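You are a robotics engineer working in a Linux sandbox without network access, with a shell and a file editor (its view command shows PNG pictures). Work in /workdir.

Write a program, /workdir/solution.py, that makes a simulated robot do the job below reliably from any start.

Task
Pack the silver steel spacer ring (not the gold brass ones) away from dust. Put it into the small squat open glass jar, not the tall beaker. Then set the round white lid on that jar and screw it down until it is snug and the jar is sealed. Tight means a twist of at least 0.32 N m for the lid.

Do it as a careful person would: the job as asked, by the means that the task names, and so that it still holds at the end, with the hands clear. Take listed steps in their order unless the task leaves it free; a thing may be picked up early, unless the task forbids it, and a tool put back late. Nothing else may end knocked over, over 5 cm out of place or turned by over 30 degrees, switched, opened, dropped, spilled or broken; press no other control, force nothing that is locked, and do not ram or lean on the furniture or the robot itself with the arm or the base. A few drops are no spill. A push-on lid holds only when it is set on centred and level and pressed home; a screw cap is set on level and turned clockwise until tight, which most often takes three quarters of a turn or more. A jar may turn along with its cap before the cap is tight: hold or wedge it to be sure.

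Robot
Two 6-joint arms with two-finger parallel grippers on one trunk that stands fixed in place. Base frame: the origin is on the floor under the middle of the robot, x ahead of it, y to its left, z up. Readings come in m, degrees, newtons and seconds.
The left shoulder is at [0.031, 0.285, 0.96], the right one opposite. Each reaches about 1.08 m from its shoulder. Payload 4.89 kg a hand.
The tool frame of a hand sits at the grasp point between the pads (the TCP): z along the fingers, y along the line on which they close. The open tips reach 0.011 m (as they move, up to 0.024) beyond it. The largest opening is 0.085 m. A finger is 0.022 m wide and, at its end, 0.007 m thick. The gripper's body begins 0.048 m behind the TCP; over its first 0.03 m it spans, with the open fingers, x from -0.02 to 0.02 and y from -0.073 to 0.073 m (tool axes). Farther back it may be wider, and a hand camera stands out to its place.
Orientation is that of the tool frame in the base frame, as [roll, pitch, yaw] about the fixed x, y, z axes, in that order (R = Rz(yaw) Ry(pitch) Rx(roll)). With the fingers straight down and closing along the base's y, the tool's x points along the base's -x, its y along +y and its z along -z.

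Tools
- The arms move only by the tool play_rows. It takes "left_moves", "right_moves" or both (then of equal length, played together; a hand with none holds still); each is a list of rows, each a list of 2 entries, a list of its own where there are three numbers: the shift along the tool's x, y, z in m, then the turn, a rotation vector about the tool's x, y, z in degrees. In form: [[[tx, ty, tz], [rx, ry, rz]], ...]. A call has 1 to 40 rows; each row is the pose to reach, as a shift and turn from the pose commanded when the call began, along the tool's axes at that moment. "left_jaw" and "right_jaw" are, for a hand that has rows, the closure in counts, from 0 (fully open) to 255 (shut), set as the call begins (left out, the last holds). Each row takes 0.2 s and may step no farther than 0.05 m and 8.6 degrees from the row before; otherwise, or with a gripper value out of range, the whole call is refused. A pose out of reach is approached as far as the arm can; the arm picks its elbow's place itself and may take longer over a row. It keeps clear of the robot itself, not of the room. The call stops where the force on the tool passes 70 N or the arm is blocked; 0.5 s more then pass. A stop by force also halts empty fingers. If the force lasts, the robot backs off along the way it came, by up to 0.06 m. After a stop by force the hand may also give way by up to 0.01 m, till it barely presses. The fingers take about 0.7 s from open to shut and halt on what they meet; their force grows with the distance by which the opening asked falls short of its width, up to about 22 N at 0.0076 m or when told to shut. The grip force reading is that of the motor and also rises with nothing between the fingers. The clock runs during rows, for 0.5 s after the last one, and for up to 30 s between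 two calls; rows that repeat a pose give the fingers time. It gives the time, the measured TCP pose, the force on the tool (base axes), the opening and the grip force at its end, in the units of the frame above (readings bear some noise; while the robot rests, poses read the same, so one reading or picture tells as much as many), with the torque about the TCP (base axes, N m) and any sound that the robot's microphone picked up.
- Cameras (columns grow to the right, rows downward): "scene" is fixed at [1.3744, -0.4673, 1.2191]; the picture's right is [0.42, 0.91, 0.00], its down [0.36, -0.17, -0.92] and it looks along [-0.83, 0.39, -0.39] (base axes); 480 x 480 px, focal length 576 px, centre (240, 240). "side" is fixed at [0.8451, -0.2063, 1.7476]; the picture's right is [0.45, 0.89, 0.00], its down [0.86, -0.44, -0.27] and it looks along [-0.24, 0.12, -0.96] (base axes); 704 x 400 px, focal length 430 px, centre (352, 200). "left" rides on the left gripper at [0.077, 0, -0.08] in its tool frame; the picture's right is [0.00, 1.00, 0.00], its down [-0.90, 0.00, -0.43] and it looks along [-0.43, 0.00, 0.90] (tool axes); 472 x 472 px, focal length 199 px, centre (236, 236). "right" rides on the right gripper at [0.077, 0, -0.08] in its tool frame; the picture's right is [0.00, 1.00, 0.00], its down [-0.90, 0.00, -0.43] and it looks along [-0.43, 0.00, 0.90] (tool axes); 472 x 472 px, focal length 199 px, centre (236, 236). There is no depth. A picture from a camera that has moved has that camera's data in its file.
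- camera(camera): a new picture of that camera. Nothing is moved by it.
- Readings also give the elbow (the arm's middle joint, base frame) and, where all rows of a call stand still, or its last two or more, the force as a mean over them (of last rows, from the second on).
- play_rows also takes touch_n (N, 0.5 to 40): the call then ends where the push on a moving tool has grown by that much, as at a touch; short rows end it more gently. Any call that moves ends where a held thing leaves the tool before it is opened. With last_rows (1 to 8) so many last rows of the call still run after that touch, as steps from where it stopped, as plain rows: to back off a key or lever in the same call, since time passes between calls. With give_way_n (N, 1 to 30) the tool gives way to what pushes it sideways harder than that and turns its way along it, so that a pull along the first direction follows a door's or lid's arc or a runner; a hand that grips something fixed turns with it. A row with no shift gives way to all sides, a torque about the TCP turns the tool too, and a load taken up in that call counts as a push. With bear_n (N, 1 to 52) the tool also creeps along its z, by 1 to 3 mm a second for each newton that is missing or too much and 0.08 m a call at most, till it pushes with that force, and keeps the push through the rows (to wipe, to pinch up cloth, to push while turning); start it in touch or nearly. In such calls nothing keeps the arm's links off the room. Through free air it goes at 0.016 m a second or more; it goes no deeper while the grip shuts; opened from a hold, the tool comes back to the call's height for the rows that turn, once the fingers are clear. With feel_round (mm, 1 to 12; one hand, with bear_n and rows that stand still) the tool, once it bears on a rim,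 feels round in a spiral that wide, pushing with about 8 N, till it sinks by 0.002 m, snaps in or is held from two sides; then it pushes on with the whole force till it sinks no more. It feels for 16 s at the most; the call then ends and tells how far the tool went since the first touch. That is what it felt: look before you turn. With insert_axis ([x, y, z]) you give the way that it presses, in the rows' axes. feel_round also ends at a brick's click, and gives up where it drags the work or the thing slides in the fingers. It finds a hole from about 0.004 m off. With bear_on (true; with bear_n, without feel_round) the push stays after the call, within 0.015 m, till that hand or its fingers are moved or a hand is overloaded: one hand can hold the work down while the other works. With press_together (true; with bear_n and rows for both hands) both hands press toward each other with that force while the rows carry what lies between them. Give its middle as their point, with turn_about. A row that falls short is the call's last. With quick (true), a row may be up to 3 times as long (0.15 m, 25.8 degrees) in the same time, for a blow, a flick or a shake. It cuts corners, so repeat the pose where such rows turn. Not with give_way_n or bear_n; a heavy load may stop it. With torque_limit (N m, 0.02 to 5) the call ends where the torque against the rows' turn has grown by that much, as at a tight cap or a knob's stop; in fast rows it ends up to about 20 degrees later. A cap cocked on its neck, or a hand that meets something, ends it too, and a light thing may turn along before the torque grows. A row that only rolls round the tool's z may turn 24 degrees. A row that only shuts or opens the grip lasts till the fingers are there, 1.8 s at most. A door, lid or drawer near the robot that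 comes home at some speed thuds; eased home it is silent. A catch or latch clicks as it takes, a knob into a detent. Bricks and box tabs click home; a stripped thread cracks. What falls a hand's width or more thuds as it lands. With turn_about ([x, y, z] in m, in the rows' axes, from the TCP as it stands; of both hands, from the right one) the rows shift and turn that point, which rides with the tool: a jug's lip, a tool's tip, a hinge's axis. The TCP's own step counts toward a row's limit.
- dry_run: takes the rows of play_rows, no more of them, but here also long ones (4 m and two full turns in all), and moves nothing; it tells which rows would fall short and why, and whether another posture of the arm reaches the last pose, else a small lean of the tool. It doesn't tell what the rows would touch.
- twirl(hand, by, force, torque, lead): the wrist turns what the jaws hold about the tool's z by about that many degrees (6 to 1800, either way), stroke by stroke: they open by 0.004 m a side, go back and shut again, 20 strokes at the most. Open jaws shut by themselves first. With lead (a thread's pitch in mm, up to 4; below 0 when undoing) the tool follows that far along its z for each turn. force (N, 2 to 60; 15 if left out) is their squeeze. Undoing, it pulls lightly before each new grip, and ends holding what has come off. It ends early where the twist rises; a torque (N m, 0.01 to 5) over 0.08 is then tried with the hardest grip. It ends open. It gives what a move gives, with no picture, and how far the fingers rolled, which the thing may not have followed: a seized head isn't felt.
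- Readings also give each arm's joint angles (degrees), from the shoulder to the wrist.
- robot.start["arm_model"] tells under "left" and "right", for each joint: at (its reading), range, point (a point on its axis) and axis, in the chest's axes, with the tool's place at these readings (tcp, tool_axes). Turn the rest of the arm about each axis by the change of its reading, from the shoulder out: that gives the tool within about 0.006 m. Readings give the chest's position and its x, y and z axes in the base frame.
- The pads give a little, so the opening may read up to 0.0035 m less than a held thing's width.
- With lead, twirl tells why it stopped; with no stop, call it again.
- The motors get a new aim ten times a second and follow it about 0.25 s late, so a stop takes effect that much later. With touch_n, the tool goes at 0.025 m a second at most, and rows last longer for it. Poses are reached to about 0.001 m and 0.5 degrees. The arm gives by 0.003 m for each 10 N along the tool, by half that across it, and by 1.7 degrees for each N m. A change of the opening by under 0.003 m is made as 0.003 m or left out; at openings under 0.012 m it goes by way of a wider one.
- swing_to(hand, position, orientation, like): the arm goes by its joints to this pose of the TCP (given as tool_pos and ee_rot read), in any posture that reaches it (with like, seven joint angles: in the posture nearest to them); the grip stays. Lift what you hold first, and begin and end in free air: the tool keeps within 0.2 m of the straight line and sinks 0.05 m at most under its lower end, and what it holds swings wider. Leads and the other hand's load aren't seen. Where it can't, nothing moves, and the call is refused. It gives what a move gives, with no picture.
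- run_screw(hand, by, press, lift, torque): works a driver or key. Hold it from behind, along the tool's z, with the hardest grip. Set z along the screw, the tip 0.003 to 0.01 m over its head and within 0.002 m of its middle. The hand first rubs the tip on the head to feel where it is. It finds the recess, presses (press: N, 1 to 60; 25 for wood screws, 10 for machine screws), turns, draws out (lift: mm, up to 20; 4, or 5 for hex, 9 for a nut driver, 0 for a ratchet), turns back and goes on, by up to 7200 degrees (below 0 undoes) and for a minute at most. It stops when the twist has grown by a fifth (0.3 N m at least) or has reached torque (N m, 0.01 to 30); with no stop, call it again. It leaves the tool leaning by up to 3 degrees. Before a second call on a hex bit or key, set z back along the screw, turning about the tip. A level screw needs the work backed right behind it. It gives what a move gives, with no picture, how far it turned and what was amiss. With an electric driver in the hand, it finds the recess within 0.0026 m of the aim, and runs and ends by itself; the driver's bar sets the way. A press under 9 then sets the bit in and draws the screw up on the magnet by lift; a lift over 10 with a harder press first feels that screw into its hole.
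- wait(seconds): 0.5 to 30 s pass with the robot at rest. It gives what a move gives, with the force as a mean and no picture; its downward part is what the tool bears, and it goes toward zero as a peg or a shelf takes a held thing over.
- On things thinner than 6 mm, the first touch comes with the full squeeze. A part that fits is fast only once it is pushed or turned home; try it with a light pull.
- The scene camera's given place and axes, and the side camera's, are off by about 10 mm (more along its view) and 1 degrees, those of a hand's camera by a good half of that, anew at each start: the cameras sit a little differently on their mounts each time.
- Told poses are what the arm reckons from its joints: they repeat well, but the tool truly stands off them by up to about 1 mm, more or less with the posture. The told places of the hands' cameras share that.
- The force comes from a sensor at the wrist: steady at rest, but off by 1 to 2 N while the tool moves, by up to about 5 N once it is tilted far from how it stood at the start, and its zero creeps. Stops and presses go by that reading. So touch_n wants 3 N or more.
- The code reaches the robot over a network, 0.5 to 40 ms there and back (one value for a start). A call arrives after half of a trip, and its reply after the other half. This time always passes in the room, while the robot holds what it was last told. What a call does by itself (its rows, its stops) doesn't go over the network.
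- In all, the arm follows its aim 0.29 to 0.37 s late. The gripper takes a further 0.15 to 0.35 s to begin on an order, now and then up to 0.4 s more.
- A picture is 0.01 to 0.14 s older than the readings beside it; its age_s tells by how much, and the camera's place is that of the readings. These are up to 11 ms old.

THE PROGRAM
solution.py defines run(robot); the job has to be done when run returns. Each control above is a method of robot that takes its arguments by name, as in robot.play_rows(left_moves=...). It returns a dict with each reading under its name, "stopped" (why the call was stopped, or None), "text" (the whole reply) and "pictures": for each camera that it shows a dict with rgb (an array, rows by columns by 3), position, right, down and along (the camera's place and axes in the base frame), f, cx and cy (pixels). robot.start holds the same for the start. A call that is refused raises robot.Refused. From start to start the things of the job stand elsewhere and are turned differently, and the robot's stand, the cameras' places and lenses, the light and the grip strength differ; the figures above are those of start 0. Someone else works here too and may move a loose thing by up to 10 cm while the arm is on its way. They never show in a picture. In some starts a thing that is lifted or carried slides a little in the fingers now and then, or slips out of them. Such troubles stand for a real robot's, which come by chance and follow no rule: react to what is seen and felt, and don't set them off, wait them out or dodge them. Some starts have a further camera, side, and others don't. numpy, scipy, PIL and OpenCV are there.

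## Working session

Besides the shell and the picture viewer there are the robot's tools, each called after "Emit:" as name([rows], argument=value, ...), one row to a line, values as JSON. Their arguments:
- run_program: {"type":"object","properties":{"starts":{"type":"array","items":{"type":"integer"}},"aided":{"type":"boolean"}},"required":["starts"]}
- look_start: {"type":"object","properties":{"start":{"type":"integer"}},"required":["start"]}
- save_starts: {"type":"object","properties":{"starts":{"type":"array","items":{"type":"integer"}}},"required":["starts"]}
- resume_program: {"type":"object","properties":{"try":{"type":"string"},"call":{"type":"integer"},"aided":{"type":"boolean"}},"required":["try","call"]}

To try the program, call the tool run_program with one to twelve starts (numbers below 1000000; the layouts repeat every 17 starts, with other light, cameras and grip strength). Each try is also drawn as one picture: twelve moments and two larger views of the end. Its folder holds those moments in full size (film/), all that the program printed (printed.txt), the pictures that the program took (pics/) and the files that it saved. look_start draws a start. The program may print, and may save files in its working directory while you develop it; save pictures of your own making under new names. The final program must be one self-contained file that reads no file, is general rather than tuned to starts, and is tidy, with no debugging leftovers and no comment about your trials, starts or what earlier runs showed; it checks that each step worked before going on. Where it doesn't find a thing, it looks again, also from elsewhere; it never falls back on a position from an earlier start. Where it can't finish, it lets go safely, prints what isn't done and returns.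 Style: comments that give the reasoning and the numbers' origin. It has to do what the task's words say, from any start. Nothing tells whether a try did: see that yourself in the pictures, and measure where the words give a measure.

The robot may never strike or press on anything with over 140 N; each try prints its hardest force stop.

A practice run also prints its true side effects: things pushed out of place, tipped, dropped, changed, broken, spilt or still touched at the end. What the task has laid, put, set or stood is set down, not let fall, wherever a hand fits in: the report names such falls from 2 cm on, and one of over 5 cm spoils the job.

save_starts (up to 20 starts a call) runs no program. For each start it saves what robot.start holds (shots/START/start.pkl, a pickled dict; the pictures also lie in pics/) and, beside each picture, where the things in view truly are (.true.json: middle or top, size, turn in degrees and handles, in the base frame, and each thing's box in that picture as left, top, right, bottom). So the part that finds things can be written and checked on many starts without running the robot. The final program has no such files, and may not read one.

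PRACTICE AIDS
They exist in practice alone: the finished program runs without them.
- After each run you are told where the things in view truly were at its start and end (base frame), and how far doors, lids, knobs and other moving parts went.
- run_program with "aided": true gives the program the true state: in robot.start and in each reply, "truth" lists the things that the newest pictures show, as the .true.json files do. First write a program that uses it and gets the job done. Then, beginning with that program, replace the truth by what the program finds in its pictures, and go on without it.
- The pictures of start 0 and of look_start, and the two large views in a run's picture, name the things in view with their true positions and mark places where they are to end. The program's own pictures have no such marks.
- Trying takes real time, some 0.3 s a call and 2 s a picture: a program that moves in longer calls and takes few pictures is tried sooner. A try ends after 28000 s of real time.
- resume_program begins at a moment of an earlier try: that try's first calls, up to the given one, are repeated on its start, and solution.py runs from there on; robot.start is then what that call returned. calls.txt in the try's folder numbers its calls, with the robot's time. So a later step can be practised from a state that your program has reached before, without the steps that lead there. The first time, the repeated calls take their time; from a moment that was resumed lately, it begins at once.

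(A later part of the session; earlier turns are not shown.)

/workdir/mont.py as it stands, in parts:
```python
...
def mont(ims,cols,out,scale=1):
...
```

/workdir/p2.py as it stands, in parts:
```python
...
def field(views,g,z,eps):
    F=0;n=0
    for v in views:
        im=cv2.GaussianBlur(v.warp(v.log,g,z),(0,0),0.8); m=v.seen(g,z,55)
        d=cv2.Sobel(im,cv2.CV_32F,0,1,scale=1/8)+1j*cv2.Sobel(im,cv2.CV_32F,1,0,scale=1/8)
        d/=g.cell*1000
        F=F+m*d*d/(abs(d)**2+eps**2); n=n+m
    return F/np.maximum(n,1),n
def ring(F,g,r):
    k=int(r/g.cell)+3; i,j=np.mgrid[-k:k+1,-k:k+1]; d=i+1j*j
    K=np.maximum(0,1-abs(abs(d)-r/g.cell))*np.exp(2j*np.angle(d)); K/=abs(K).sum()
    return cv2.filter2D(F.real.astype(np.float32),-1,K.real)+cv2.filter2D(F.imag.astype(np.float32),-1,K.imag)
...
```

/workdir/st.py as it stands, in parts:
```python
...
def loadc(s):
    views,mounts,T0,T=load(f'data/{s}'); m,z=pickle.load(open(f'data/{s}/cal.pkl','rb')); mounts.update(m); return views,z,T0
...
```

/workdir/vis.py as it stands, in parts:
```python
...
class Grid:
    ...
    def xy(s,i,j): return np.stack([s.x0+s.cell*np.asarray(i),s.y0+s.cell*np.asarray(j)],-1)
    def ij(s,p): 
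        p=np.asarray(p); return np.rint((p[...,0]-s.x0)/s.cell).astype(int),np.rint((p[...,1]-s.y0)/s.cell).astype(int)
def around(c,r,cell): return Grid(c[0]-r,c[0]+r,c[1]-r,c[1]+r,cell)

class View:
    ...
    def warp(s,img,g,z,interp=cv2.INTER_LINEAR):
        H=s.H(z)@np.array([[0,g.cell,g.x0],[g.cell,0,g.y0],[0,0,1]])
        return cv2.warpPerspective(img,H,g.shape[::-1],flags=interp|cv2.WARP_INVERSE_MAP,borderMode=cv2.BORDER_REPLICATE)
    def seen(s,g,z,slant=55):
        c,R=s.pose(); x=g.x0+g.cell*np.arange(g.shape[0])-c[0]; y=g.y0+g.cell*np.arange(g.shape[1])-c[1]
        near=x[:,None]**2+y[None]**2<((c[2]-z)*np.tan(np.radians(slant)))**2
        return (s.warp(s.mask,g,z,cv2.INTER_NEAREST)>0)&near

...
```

View /workdir/v/m.png

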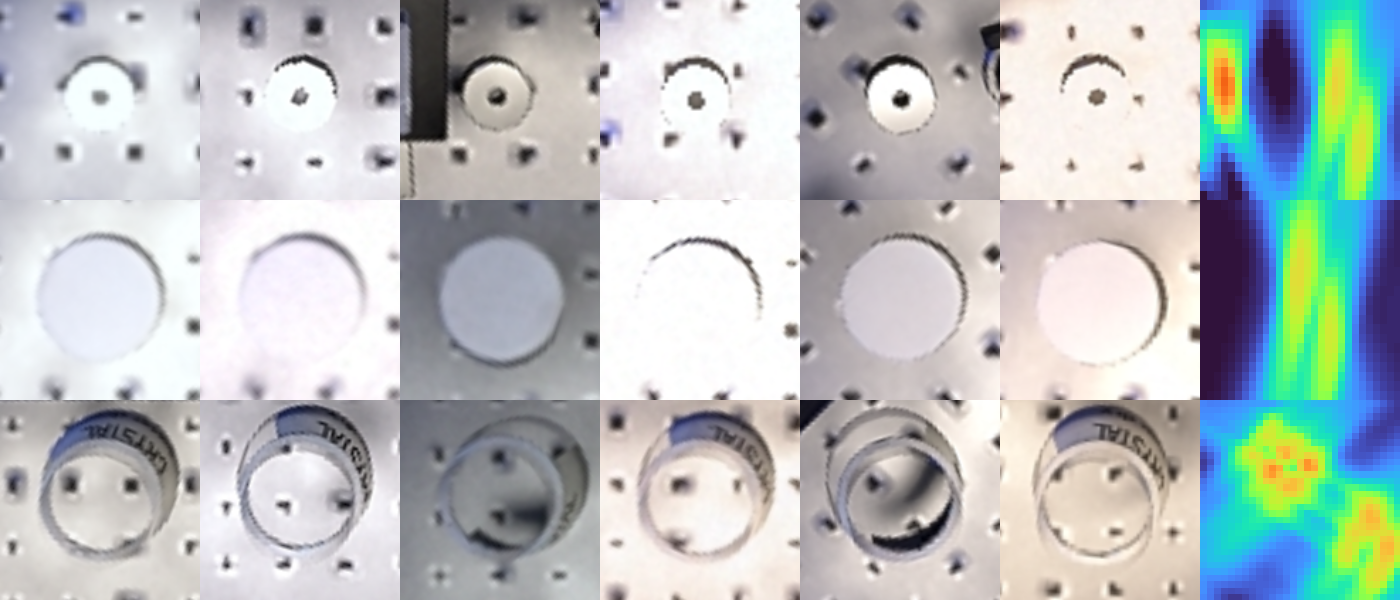

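```bash
cd /workdir && cat > p3.py <<'E'
from p2 import *
import sys
SH={'steel spacer':[(.0035,.012),(.0118,.012),(.013,.002)],'lid':[(.021,.013),(.0225,.003)],'crystal jar':[(.019,.040),(.0215,.042),(.026,.026),(.0185,.05),(.0265,.004)]}
def parts(sv,g,z,name,eps=0.02):
    out=[];N=99
    for r,h in SH[name]:
        F,n=field(sv,g,z+h,eps); out.append(ring(F,g,r)); N=np.minimum(N,n)
    return np.array(out),N
if __name__=='__main__':
  for s in range(17):
    views,z,T0=loadc(s); c=T0['lid']
    g=Grid(c[0]-.3,c[0]+.35,c[1]-.55,c[1]+.55,0.0015)
    sv=[v for v in views if v.tag=='survey' and v.seen(g,z).mean()>0.02]
    line=''
    for name in SH:
        P,n=parts(sv,g,z,name); S=P.mean(0)*(n>=3)
        i,j=g.ij(T0[name]); w=S[i-3:i+4,j-3:j+4]; a,b=np.unravel_index(w.argmax(),w.shape); t=w.max(); tp=P[:,i-3+a,j-3+b]
        S[i-10:i+11,j-10:j+11]=0; a,b=np.unravel_index(S.argmax(),S.shape)
        line+=' | %.2f %s F %.2f %s'%(t,(tp*100).astype(int),S.max(),np.round(g.xy(a,b)-c[:2],2))
    print(s,len(sv),line)
E
python3 p3.py
```

```text
0 32  | 0.59 [81 53 42] F 0.42 [ 0.09 -0.33] | 0.63 [80 45] F 0.49 [ 0.16 -0.28] | 0.43 [56 51 41 28 36] F 0.18 [0.2 0.3]
1 32  | 0.57 [64 54 52] F 0.36 [0.21 0.02] | 0.63 [82 43] F 0.46 [ 0.16 -0.35] | 0.36 [52 44 34 17 32] F 0.19 [0.18 0.36]
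2 32  | 0.56 [64 49 53] F 0.39 [ 0.09 -0.33] | 0.57 [73 40] F 0.46 [ 0.32 -0.46] | 0.37 [64 44 23 25 26] F 0.19 [0.22 0.31]
3 32  | 0.66 [86 61 49] F 0.39 [ 0.09 -0.33] | 0.67 [87 46] F 0.42 [ 0.16 -0.27] | 0.42 [80 45 31 17 35] F 0.18 [0.18 0.36]
4 32  | 0.66 [86 56 56] F 0.40 [ 0.09 -0.33] | 0.60 [77 42] F 0.43 [ 0.16 -0.28] | 0.38 [72 47 30 17 21] F 0.18 [0.18 0.36]
5 29  | 0.40 [50 37 33] F 0.57 [0.28 0.49] | 0.63 [78 47] F 0.40 [ 0.33 -0.47] | 0.51 [67 63 54 55 14] F 0.20 [0.22 0.23]
6 32  | 0.69 [87 61 57] F 0.38 [ 0.09 -0.33] | 0.59 [68 48] F 0.42 [ 0.16 -0.27] | 0.38 [58 49 37 19 26] F 0.16 [0.16 0.01]
7 32  | 0.66 [91 56 49] F 0.41 [ 0.09 -0.33] | 0.67 [84 49] F 0.42 [0.2  0.02] | 0.37 [61 41 33 16 30] F 0.18 [0.23 0.37]
8 23  | 0.69 [80 67 60] F 0.43 [ 0.3  -0.17] | 0.61 [79 41] F 0.49 [ 0.31 -0.08] | 0.42 [76 38 39 21 33] F 0.22 [ 0.28 -0.1 ]
9 32  | 0.63 [81 50 56] F 0.39 [ 0.09 -0.33] | 0.60 [77 42] F 0.44 [ 0.16 -0.28] | 0.37 [41 40 35 23 41] F 0.20 [0.2  0.36]
10 32  | 0.71 [87 66 59] F 0.36 [ 0.09 -0.33] | 0.62 [78 45] F 0.38 [0.2  0.02] | 0.42 [54 46 38 24 43] F 0.20 [0.18 0.36]
11 32  | 0.67 [86 61 55] F 0.38 [ 0.1  -0.44] | 0.65 [82 47] F 0.43 [ 0.16 -0.27] | 0.42 [69 60 42 23 16] F 0.22 [0.18 0.36]
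12 32  | 0.64 [86 47 56] F 0.34 [ 0.09 -0.33] | 0.65 [83 45] F 0.43 [ 0.17 -0.35] | 0.42 [62 51 37 30 29] F 0.19 [0.18 0.36]
13 32  | 0.58 [79 47 46] F 0.48 [ 0.09 -0.33] | 0.62 [82 42] F 0.49 [ 0.16 -0.35] | 0.36 [63 51 20 27 15] F 0.19 [0.23 0.3 ]
14 32  | 0.66 [88 54 55] F 0.40 [ 0.09 -0.33] | 0.65 [84 45] F 0.41 [ 0.16 -0.35] | 0.39 [69 41 33 21 28] F 0.19 [0.22 0.31]
15 32  | 0.63 [85 49 55] F 0.39 [ 0.09 -0.33] | 0.61 [76 45] F 0.40 [ 0.16 -0.35] | 0.35 [50 43 36 21 25] F 0.19 [0.22 0.36]
16 32  | 0.64 [78 58 54] F 0.38 [ 0.09 -0.33] | 0.61 [78 44] F 0.42 [ 0.16 -0.35] | 0.37 [61 44 30 16 34] F 0.23 [0.18 0.36]
```

```bash
cd /workdir && cat > p4.py <<'E'
from p3 import *
def tint(views,c,z):
    g=around(c,0.03,0.001); i,j=np.mgrid[-30:31,-30:31]; r=np.hypot(i,j); out=[];ims=[]
    for v in views:
        if not v.seen(g,z+.011,50)[20:41,20:41].all(): continue
        im=v.warp(v.rgb,g,z+.011).astype(float); ims.append(im)
        a=im[(r>4.5)&(r<10.5)].mean(0)+8; b=np.median(im[(r>20)&(r<30)],0)+8
        out.append([np.log(a[0]/a[2]),np.log(b[0]/b[2]),a.mean()])
    return np.array(out),ims
ims=[]
for s in list(range(17))+[17,18,22,23,25,28]:
    views,z,T0=loadc(s); c=np.array(T0['lid'])
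    o,im=tint(views,T0['steel spacer'],z)
    line='%d steel abs %.2f rel %.2f max %.2f'%(s,o[:,0].mean(),(o[:,0]-o[:,1]).mean(),(o[:,0]-o[:,1]).max())
    if s in(5,22,0,2,10):
      if s in (5,22): ims+=[cv2.resize(i[:,:,::-1].astype(np.uint8),(120,120)) for i in im[:10]]
      g=around(c[:2]+[.29,.48],0.07,0.001); sv=[v for v in views if v.seen(g,z).any()]
      if sv:
        P,n=parts(sv,g,z,'steel spacer'); S=P.mean(0)*(n>=2)
        for k in range(3):
            a,b=np.unravel_index(S.argmax(),S.shape); o,im=tint(sv,g.xy(a,b),z)
            if len(o): line+=' | %s %.2f abs %.2f rel %.2f min %.2f'%(np.round(g.xy(a,b)-c[:2],3),S.max(),o[:,0].mean(),(o[:,0]-o[:,1]).mean(),(o[:,0]-o[:,1]).min())
            if k<2: ims+=[cv2.resize(i[:,:,::-1].astype(np.uint8),(120,120)) for i in im[:5]]
            S[max(0,a-15):a+16,max(0,b-15):b+16]=0
    print(line)
mont(ims,10,'v/m.png')
for s in (17,18,22,23,25,28):
    views,z,T0=loadc(s); c=np.array(T0['lid'])
    for tag in SH:
        sv=[v for v in views if v.tag==tag+'0.99']; g=around(T0[tag],0.3,0.001); line='%d %s'%(s,tag[-3:])
        for name in SH:
            P,n=parts(sv,g,z,name); S=P.mean(0)*(n>=3)
            i,j=g.ij(T0[name])
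            if 10<i<590 and 10<j<590:
                w=S[i-3:i+4,j-3:j+4]; a,b=np.unravel_index(w.argmax(),w.shape); line+=' | %.2f %s'%(w.max(),(P[:,i-3+a,j-3+b]*100).astype(int)); S[i-10:i+11,j-10:j+11]=0
            else: line+=' | -'
            a,b=np.unravel_index(S.argmax(),S.shape)
            line+=' F %.2f %s %s'%(S.max(),(P[:,a,b]*100).astype(int) if name!='crystal jar' else '',np.round(g.xy(a,b)-c[:2],2))
        print(line)
E
python3 p4.py
```

```text
0 steel abs -0.12 rel 0.03 max 0.13 | [0.282 0.491] 0.27 abs 0.65 rel 0.58 min 0.58 | [0.271 0.543] 0.24 abs 0.09 rel 0.01 min 0.01 | [0.221 0.494] 0.15 abs 0.24 rel 0.22 min -0.07
1 steel abs 0.03 rel -0.04 max 0.09
2 steel abs -0.31 rel -0.20 max 0.05
3 steel abs -0.10 rel -0.00 max 0.15
4 steel abs -0.17 rel -0.08 max 0.09
5 steel abs -0.15 rel -0.10 max 0.02 | [0.281 0.492] 0.63 abs 0.49 rel 0.41 min -0.01 | [0.221 0.496] 0.28 abs 0.35 rel 0.28 min -0.04 | [0.279 0.542] 0.17 abs 0.06 rel -0.02 min -0.05
6 steel abs -0.04 rel 0.01 max 0.10
7 steel abs -0.19 rel -0.07 max 0.13
8 steel abs -0.06 rel -0.00 max 0.06
9 steel abs -0.20 rel -0.11 max 0.02
10 steel abs -0.07 rel -0.04 max 0.04
11 steel abs -0.15 rel -0.10 max 0.02
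12 steel abs -0.25 rel -0.17 max 0.04
13 steel abs -0.21 rel -0.12 max 0.06
14 steel abs -0.24 rel -0.11 max 0.08
15 steel abs -0.19 rel -0.14 max 0.04
16 steel abs -0.02 rel -0.00 max 0.07
17 steel abs -0.18 rel 0.00 max 0.12
18 steel abs -0.09 rel -0.03 max 0.04
22 steel abs 0.01 rel -0.01 max 0.08 | [0.279 0.491] 0.78 abs 0.68 rel 0.69 min 0.58 | [0.274 0.539] 0.27 abs -0.02 rel -0.01 min -0.01 | [0.22  0.497] 0.24 abs 0.30 rel 0.35 min 0.04
23 steel abs -0.04 rel 0.04 max 0.13
25 steel abs -0.15 rel -0.10 max 0.13
28 steel abs -0.15 rel -0.11 max 0.08
17 cer | 0.69 [81 67 57] F 0.43 [ 1 59 69] [ 0.09 -0.33] | - F 0.38 [41 34] [ 0.16 -0.27] | - F 0.16  [ 0.06 -0.33]
17 lid | - F 0.45 [35 61 37] [ 0.12 -0.03] | 0.54 [57 51] F 0.48 [45 49] [-0.19  0.23] | 0.45 [84 85 28 14 13] F 0.30  [-0.17  0.19]
17 jar | - F 0.31 [31 42 17] [0.11 0.16] | 0.74 [94 52] F 0.38 [39 35] [-0.17  0.21] | 0.64 [65 71 63 56 60] F 0.18  [-0.17  0.21]
18 cer | 0.67 [79 63 58] F 0.32 [12 35 47] [0.14 0.13] | 0.70 [87 51] F 0.32 [33 31] [-0.06  0.2 ] | 0.53 [66 56 55 33 54] F 0.22  [-0.07  0.19]
18 lid | 0.69 [71 71 65] F 0.44 [13 80 37] [0.2  0.02] | 0.41 [44 38] F 0.43 [40 45] [0.2  0.02] | 0.45 [77 58 31 39 18] F 0.26  [-0.06  0.18]
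18 jar | 0.75 [70 78 77] F 0.33 [17 42 38] [0.21 0.02] | 0.73 [93 52] F 0.37 [40 34] [-0.05  0.2 ] | 0.63 [62 65 66 56 63] F 0.19  [0.1  0.14]
22 cer | 0.70 [80 74 53] F 0.52 [32 82 40] [ 0.11 -0.06] | 0.67 [96 37] F 0.36 [37 34] [ 0.11 -0.07] | - F 0.20  [ 0.12 -0.09]
22 lid | 0.00 [-23  12  17] F 0.55 [24 79 59] [ 0.11 -0.03] | 0.68 [74 61] F 0.46 [44 47] [-0.18  0.02] | 0.60 [80 85 60 61 10] F 0.35  [0.01 0.  ]
22 jar | - F 0.40 [ 66  66 -11] [ 0.12 -0.03] | 0.60 [70 49] F 0.55 [59 50] [-0.16  0.02] | 0.69 [78 66 72 72 55] F 0.25  [-0.17  0.02]
23 cer | 0.54 [67 44 51] F 0.45 [ 6 62 65] [ 0.09 -0.33] | - F 0.31 [36 25] [ 0.11 -0.07] | - F 0.20  [ 0.11 -0.09]
23 lid | - F 0.40 [19 47 52] [0.21 0.02] | 0.35 [36 34] F 0.37 [33 40] [ 0.11 -0.08] | 0.52 [89 70 46 18 36] F 0.27  [-0.14  0.14]
23 jar | - F 0.33 [16 38 44] [0.14 0.13] | 0.67 [84 49] F 0.34 [36 31] [-0.15  0.14] | 0.56 [53 61 57 48 56] F 0.19  [0.1  0.19]
25 cer | 0.63 [73 68 47] F 0.46 [22 68 46] [0.12 0.03] | 0.00 [32 18] F 0.40 [44 34] [0.13 0.03] | - F 0.23  [0.13 0.02]
25 lid | 0.79 [95 76 63] F 0.45 [34 62 37] [0.14 0.03] | 0.63 [67 59] F 0.41 [44 37] [0.13 0.02] | 0.62 [89 80 69 45 26] F 0.23  [-0.12 -0.09]
25 jar | - F 0.31 [32 37 22] [0.   0.19] | 0.69 [84 53] F 0.43 [44 42] [-0.12 -0.11] | 0.67 [76 67 69 67 55] F 0.23  [-0.13 -0.11]
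28 cer | 0.55 [65 46 53] F 0.41 [ 2 68 51] [ 0.09 -0.33] | 0.54 [65 42] F 0.36 [22 49] [0.2  0.02] | - F 0.16  [0.09 0.11]
28 lid | 0.76 [87 74 67] F 0.41 [14 58 51] [0.21 0.02] | 0.52 [55 48] F 0.37 [37 36] [ 0.11 -0.08] | - F 0.16  [ 0.09 -0.06]
28 jar | - F 0.44 [50 43 38] [0.28 0.49] | - F 0.38 [35 41] [0. 0.] | 0.51 [47 58 53 42 53] F 0.23  [0.01 0.04]
```

View /workdir/v/m.png

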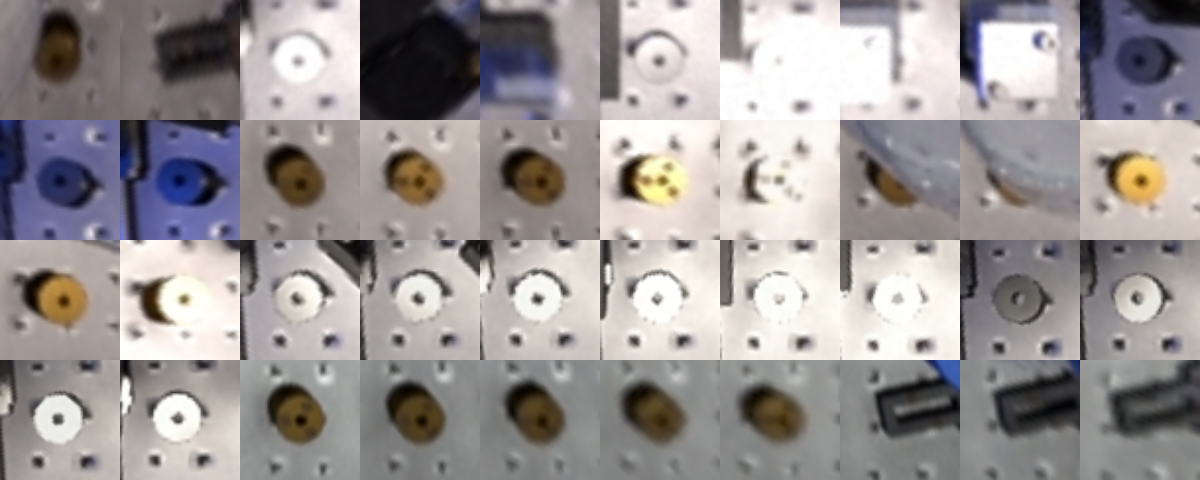

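```bash
cd /workdir && cat > p5.py <<'E'
from st import *
from p2 import ring
import sys
SH={'steel spacer':[(.0035,.012),(.0118,.012),(.013,.003)],'lid':[(.021,.013),(.0225,.003)],'crystal jar':[(.019,.040),(.0215,.042),(.026,.026),(.0185,.05),(.0265,.004)]}
def field(views,g,z,eps):
    F=0;n=0;E=0;L=0
    for v in views:
        im=cv2.GaussianBlur(v.warp(v.log,g,z),(0,0),0.8); m=v.seen(g,z,55)
        d=cv2.Sobel(im,cv2.CV_32F,0,1,scale=1/8)+1j*cv2.Sobel(im,cv2.CV_32F,1,0,scale=1/8)
        d/=g.cell*1000
        f=m*d*d/(abs(d)**2+eps**2); F=F+f; E=E+abs(f); n=n+m; L=L+m*(im-v.white)
    k=np.maximum(n,1).astype(np.float32)
    return F/k,E/k,L/k,n
def disc(E,g,r):
    k=int(r/g.cell); i,j=np.mgrid[-k:k+1,-k:k+1]; K=(np.hypot(i,j)<=r/g.cell).astype(np.float32)
    return cv2.filter2D(E.astype(np.float32),-1,K/K.sum())
def score(sv,g,z,name,eps,coh):
    P=[];N=99
    for k,(r,h) in enumerate(SH[name]):
        F,E,L,n=field(sv,g,z+h,eps); P.append(ring(F/(coh*E+1-coh),g,r)); N=np.minimum(N,n)
        if k==0: E0,L0=E,L
    P=np.array(P)
    if name=='lid':
        X=np.array([P[0],P[1],disc(E0,g,0.017),disc(L0,g,0.017)])
        S=(2*P[0]+P[1])/3-X[2]*1.0+np.minimum(0,X[3]+0.35)
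    elif name=='steel spacer':
        X=P; S=np.sqrt(np.maximum(P[0],0)*np.maximum(P[1:].mean(0),0))
    else: X=P; S=P.mean(0)
    return S*(N>=min(3,len(sv))),X
def ev(sv,g,z,name,T0,eps,coh):
    S,X=score(sv,g,z,name,eps,coh); i,j=g.ij(T0[name]); t=np.nan; tx=None
    if 10<i<g.shape[0]-10 and 10<j<g.shape[1]-10:
        w=S[i-3:i+4,j-3:j+4]; a,b=np.unravel_index(w.argmax(),w.shape); t=w.max(); tx=(X[:,i-3+a,j-3+b]*100).astype(int); S[i-10:i+11,j-10:j+11]=0
    a,b=np.unravel_index(S.argmax(),S.shape)
    return t,tx,S.max(),(X[:,a,b]*100).astype(int),np.round(g.xy(a,b)-T0['lid'][:2],2)
if __name__=='__main__':
  for s in (17,18,22,23,25,28):
    views,z,T0=loadc(s)
    for v in views: v.white=np.percentile(v.log[v.mask>0],90)
    for name in sys.argv[1:]:
      for tag in (name+'0.99','first'):
        sv=[v for v in views if v.tag==tag]; g=around(T0[name],0.25,0.001 if tag!='first' else 0.0015)
        print(s,tag[-7:],' | '.join('%.2f %s F %.2f %s %s'%ev(sv,g,z,name,T0,*p) for p in ((0.02,0),(0.01,0),(0.015,0.6))))
E
python3 p5.py lid; python3 p5.py 'steel spacer' 'crystal jar' | cut -c1-250
```

```text
17 lid0.99 0.54 [57 51  1  3] F -0.00 [   1    0    3 -124] [-0.25 -0.25] | 0.60 [66 61  4  3] F -0.00 [   4    2   12 -124] [-0.25 -0.25] | 0.69 [73 68  2  3] F -0.00 [   4    2    6 -124] [-0.25 -0.25]
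17 first 0.71 [89 43  3 15] F -0.00 [ -3 -13  50 -23] [-0.01 -0.01] | 0.68 [93 44  9 15] F -0.00 [ -2 -13  60 -23] [-0.01 -0.01] | 0.74 [94 48  5 15] F -0.00 [ -1 -16  54 -23] [-0.01 -0.01]
18 lid0.99 0.40 [44 38  2  3] F -0.00 [0 0 0 0] [-0.25 -0.25] | 0.43 [53 45  7  3] F -0.00 [0 0 0 0] [-0.25 -0.25] | 0.54 [60 52  3  3] F 0.01 [ 7 14  8  3] [ 0.01 -0.  ]
18 first 0.66 [87 37  4 36] F -0.00 [ -4 -10  59  -5] [-0.01 -0.01] | 0.64 [94 39 12 36] F 0.00 [-3 -9 69 -5] [-0.01 -0.01] | 0.70 [94 41  7 36] F 0.00 [ -4 -10  63  -5] [-0.01 -0.01]
22 lid0.99 0.67 [75 60  3 -2] F 0.02 [ 40   5  26 -12] [0.14 0.25] | 0.66 [81 68 11 -2] F -0.00 [-3 -7  0  0] [-0.25 -0.25] | 0.76 [86 73  5 -2] F 0.01 [ 45  11  33 -12] [0.14 0.25]
22 first 0.76 [91 50  1  0] F 0.02 [25 15 20 -2] [0.15 0.25] | 0.76 [96 55  6  0] F 0.00 [0 0 0 0] [-0.25 -0.25] | 0.82 [96 61  3  0] F 0.03 [34 16 25 -2] [0.15 0.25]
23 lid0.99 0.35 [36 34  1  0] F 0.02 [2 6 2 0] [0.01 0.  ] | 0.35 [39 36  3  0] F -0.00 [0 0 0 0] [-0.25 -0.25] | 0.46 [49 44  1  0] F 0.03 [7 8 4 0] [ 0.01 -0.  ]
23 first 0.00 [20 17 16 18] F 0.00 [   4   -1   27 -177] [-0.25 -0.25] | 0.00 [22 21 19 18] F 0.00 [   6   -3   53 -177] [-0.25 -0.25] | 0.00 [23 21 17 18] F 0.00 [   8   -2   37 -177] [-0.25 -0.25]
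25 lid0.99 0.63 [67 59  2  2] F -0.00 [  6   4   6 -98] [-0.25 -0.25] | 0.64 [73 67  7  2] F -0.00 [  9   4  17 -98] [-0.25 -0.25] | 0.73 [78 71  3  2] F -0.00 [ 10   6  10 -98] [-0.25 -0.25]
25 first 0.76 [94 48  3 28] F -0.00 [  7  -1  59 -68] [-0.04  0.25] | 0.73 [97 51  9 28] F 0.00 [  6   0  77 -68] [-0.04  0.25] | 0.77 [97 52  5 28] F 0.00 [  6   0  67 -68] [-0.04  0.25]
28 lid0.99 0.52 [55 48  0  2] F -0.00 [  19    0   15 -164] [-0.25 -0.25] | 0.57 [62 55  3  2] F -0.00 [  21    0   31 -164] [-0.25 -0.25] | 0.66 [70 61  1  2] F 0.01 [10 12  9  2] [ 0.01 -0.  ]
28 first 0.00 [ 6 14  0  0] F -0.00 [  -6    4   41 -175] [-0.25 -0.23] | 0.00 [ 7 16  0  0] F -0.00 [  -9    7   67 -175] [-0.25 -0.23] | 0.00 [ 7 16  0  0] F -0.00 [  -9    7   52 -175] [-0.25 -0.23]
17 cer0.99 0.71 [81 67 57] F 0.36 [36 34 35] [ 0.1  -0.44] | 0.75 [84 72 61] F 0.37 [43 27 36] [ 0.1  -0.44] | 0.77 [84 75 65] F 0.38 [43 28 36] [ 0.1  -0.44]
17 first 0.74 [89 58 62] F 0.28 [55 21  7] [-0.1  -0.32] | 0.76 [94 60 63] F 0.32 [67 16 13] [-0.17 -0.31] | 0.77 [94 60 63] F 0.33 [67 17 13] [-0.17 -0.31]
17 jar0.99 0.64 [65 71 63 56 60] F 0.18 [41 29  8 14 -1] [0.08 0.14] | 0.68 [69 76 67 61 63] F 0.20 [43 32 12 16 -3] [0.08 0.14] | 0.70 [73 78 69 63 66] F 0.22 [21 21 23 21 24] [-0.18  0.2 ]
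17 first 0.36 [48 46 36 14 33] F 0.17 [38 36 17 -1 -6] [0.08 0.15] | 0.40 [54 51 40 17 37] F 0.18 [40 40 18 -1 -7] [0.08 0.15] | 0.43 [57 56 42 20 39] F 0.19 [22 26  1 48 -1] [-0.04 -0.02]
18 cer0.99 0.70 [79 63 59] F 0.28 [26 37 20] [0.11 0.2 ] | 0.72 [80 66 61] F 0.30 [30 38 18] [0.11 0.2 ] | 0.74 [80 69 65] F 0.31 [31 39 19] [0.11 0.2 ]
18 first 0.72 [76 67 65] F 0.22 [45 14  6] [-0.2   0.33] | 0.75 [81 69 67] F 0.24 [51 11 11] [-0.02 -0.07] | 0.76 [82 70 68] F 0.26 [52 13 11] [-0.02 -0.07]
18 jar0.99 0.63 [62 65 66 56 63] F 0.19 [12 15 25 14 27] [0.1  0.14] | 0.67 [66 69 70 60 66] F 0.21 [39 28 23 18 -4] [-0.01  0.02] | 0.69 [68 72 71 63 69] F 0.27 [37 33 48 23 -4] [-0.01  0.01]
18 first 0.37 [66 54 28 15 21] F 0.18 [34 39  0 20 -5] [-0.03 -0.02] | 0.42 [71 57 31 17 31] F 0.21 [37 41  2 30 -9] [-0.03 -0.02] | 0.43 [72 59 32 18 33] F 0.24 [ 43  47   2  37 -10] [-0.03 -0.02]
22 cer0.99 0.72 [80 74 54] F 0.46 [36 73 40] [ 0.11 -0.06] | 0.74 [81 77 57] F 0.47 [37 75 42] [ 0.11 -0.06] | 0.75 [81 78 59] F 0.48 [38 77 44] [ 0.11 -0.06]
22 first 0.64 [85 54 41] F 0.46 [77 36 19] [ 0.37 -0.46] | 0.70 [90 61 46] F 0.49 [78 40 20] [ 0.37 -0.46] | 0.73 [91 64 50] F 0.49 [78 41 20] [ 0.37 -0.46]
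22 jar0.99 0.69 [78 66 72 72 55] F 0.25 [28 22 34 16 22] [-0.16  0.02] | 0.74 [82 71 77 75 62] F 0.28 [31 35 17 36 19] [-0.01  0.  ] | 0.76 [83 74 79 77 64] F 0.34 [38 42 21 44 22] [-0.01  0.  ]
22 first 0.00 [66 57 27  0 17] F 0.22 [36 32 14 21  4] [ 0.01 -0.02] | 0.00 [70 61 28  1 21] F 0.25 [41 36 18 24  3] [ 0.01 -0.02] | 0.00 [71 61 30  2 21] F 0.31 [49 43 25 34  5] [ 0.01 -0.02]
23 cer0.99 0.57 [70 45 45] F 0.32 [55 29  7] [ 0.24 -0.52] | 0.60 [75 47 47] F 0.34 [56 31  9] [ 0.24 -0.52] | 0.65 [74 53 59] F 0.35 [17 66 74] [ 0.09 -0.33]
23 first 0.00 [0 0 0] F 0.19 [38 15  3] [-0.2  -0.43] | 0.00 [0 0 0] F 0.22 [41 17  5] [-0.2  -0.43] | 0.00 [0 0 0] F 0.24 [25 29 14] [-0.23 -0.49]
23 jar0.99 0.56 [53 61 57 48 56] F 0.15 [ 5  6 28  3 32] [0.1  0.14] | 0.61 [60 67 62 52 61] F 0.18 [28 25 22 12  1] [-0.02  0.01] | 0.65 [65 70 66 55 65] F 0.24 [35 28 40 16  0] [-0.01  0.01]
23 first 0.33 [57 42 29 18 18] F 0.18 [23 26 12 16  8] [-0.17  0.16] | 0.38 [63 45 34 22 24] F 0.19 [24 28 18 16  5] [-0.17  0.16] | 0.39 [65 46 35 24 25] F 0.20 [ 9 17 27 35  8] [-0.16  0.15]
25 cer0.99 0.66 [73 68 50] F 0.39 [27 64 49] [0.12 0.04] | 0.68 [74 71 53] F 0.40 [26 67 51] [0.12 0.04] | 0.69 [75 71 54] F 0.42 [28 69 53] [0.12 0.04]
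25 first 0.00 [-6 11 22] F 0.42 [ 58  69 -10] [0.12 0.07] | 0.00 [-7 12 22] F 0.43 [ 59  72 -10] [0.12 0.07] | 0.00 [-7 12 22] F 0.43 [ 60  72 -10] [0.12 0.07]
25 jar0.99 0.67 [76 67 69 67 55] F 0.23 [22 23 27 19 21] [-0.13 -0.11] | 0.71 [78 72 72 70 58] F 0.24 [24 24 25 18 27] [-0.13 -0.11] | 0.73 [80 75 74 72 60] F 0.27 [26 28 32 24 24] [-0.13 -0.11]
25 first 0.46 [78 45 41 20 42] F 0.20 [ 53  40   8  11 -12] [-0.02 -0.02] | 0.50 [81 52 45 23 47] F 0.23 [ 53  49  12  11 -11] [-0.02 -0.02] | 0.52 [83 55 47 26 48] F 0.27 [ 62  56  13  16 -12] [-0.02 -0.02]
28 cer0.99 0.57 [65 46 53] F 0.32 [26 55 24] [ 0.12 -0.02] | 0.59 [68 47 54] F 0.33 [26 58 24] [ 0.12 -0.02] | 0.64 [69 54 62] F 0.35 [27 59 26] [ 0.12 -0.02]
28 first 0.00 [0 0 0] F 0.25 [47 15 10] [-0.19  0.04] | 0.00 [0 0 0] F 0.26 [54 16  9] [-0.19  0.04] | 0.00 [0 0 0] F 0.28 [63 15  9] [-0.1   0.04]
28 jar0.99 0.51 [47 58 53 42 53] F 0.21 [17 17 34  6 31] [0.2 0.3] | 0.57 [52 67 59 49 56] F 0.21 [16 16 34  3 30] [0.2 0.3] | 0.61 [56 71 62 52 60] F 0.23 [21 20 35  5 30] [0.2 0.3]
28 first 0.38 [67 57 32 21 11] F 0.17 [-1  8 28 55 -7] [0.02 0.31] | 0.42 [72 62 35 24 15] F 0.19 [-1 11 31 60 -5] [0.02 0.31] | 0.43 [73 63 35 26 16] F 0.20 [-1 11 32 62 -5] [0.02 0.31]
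```

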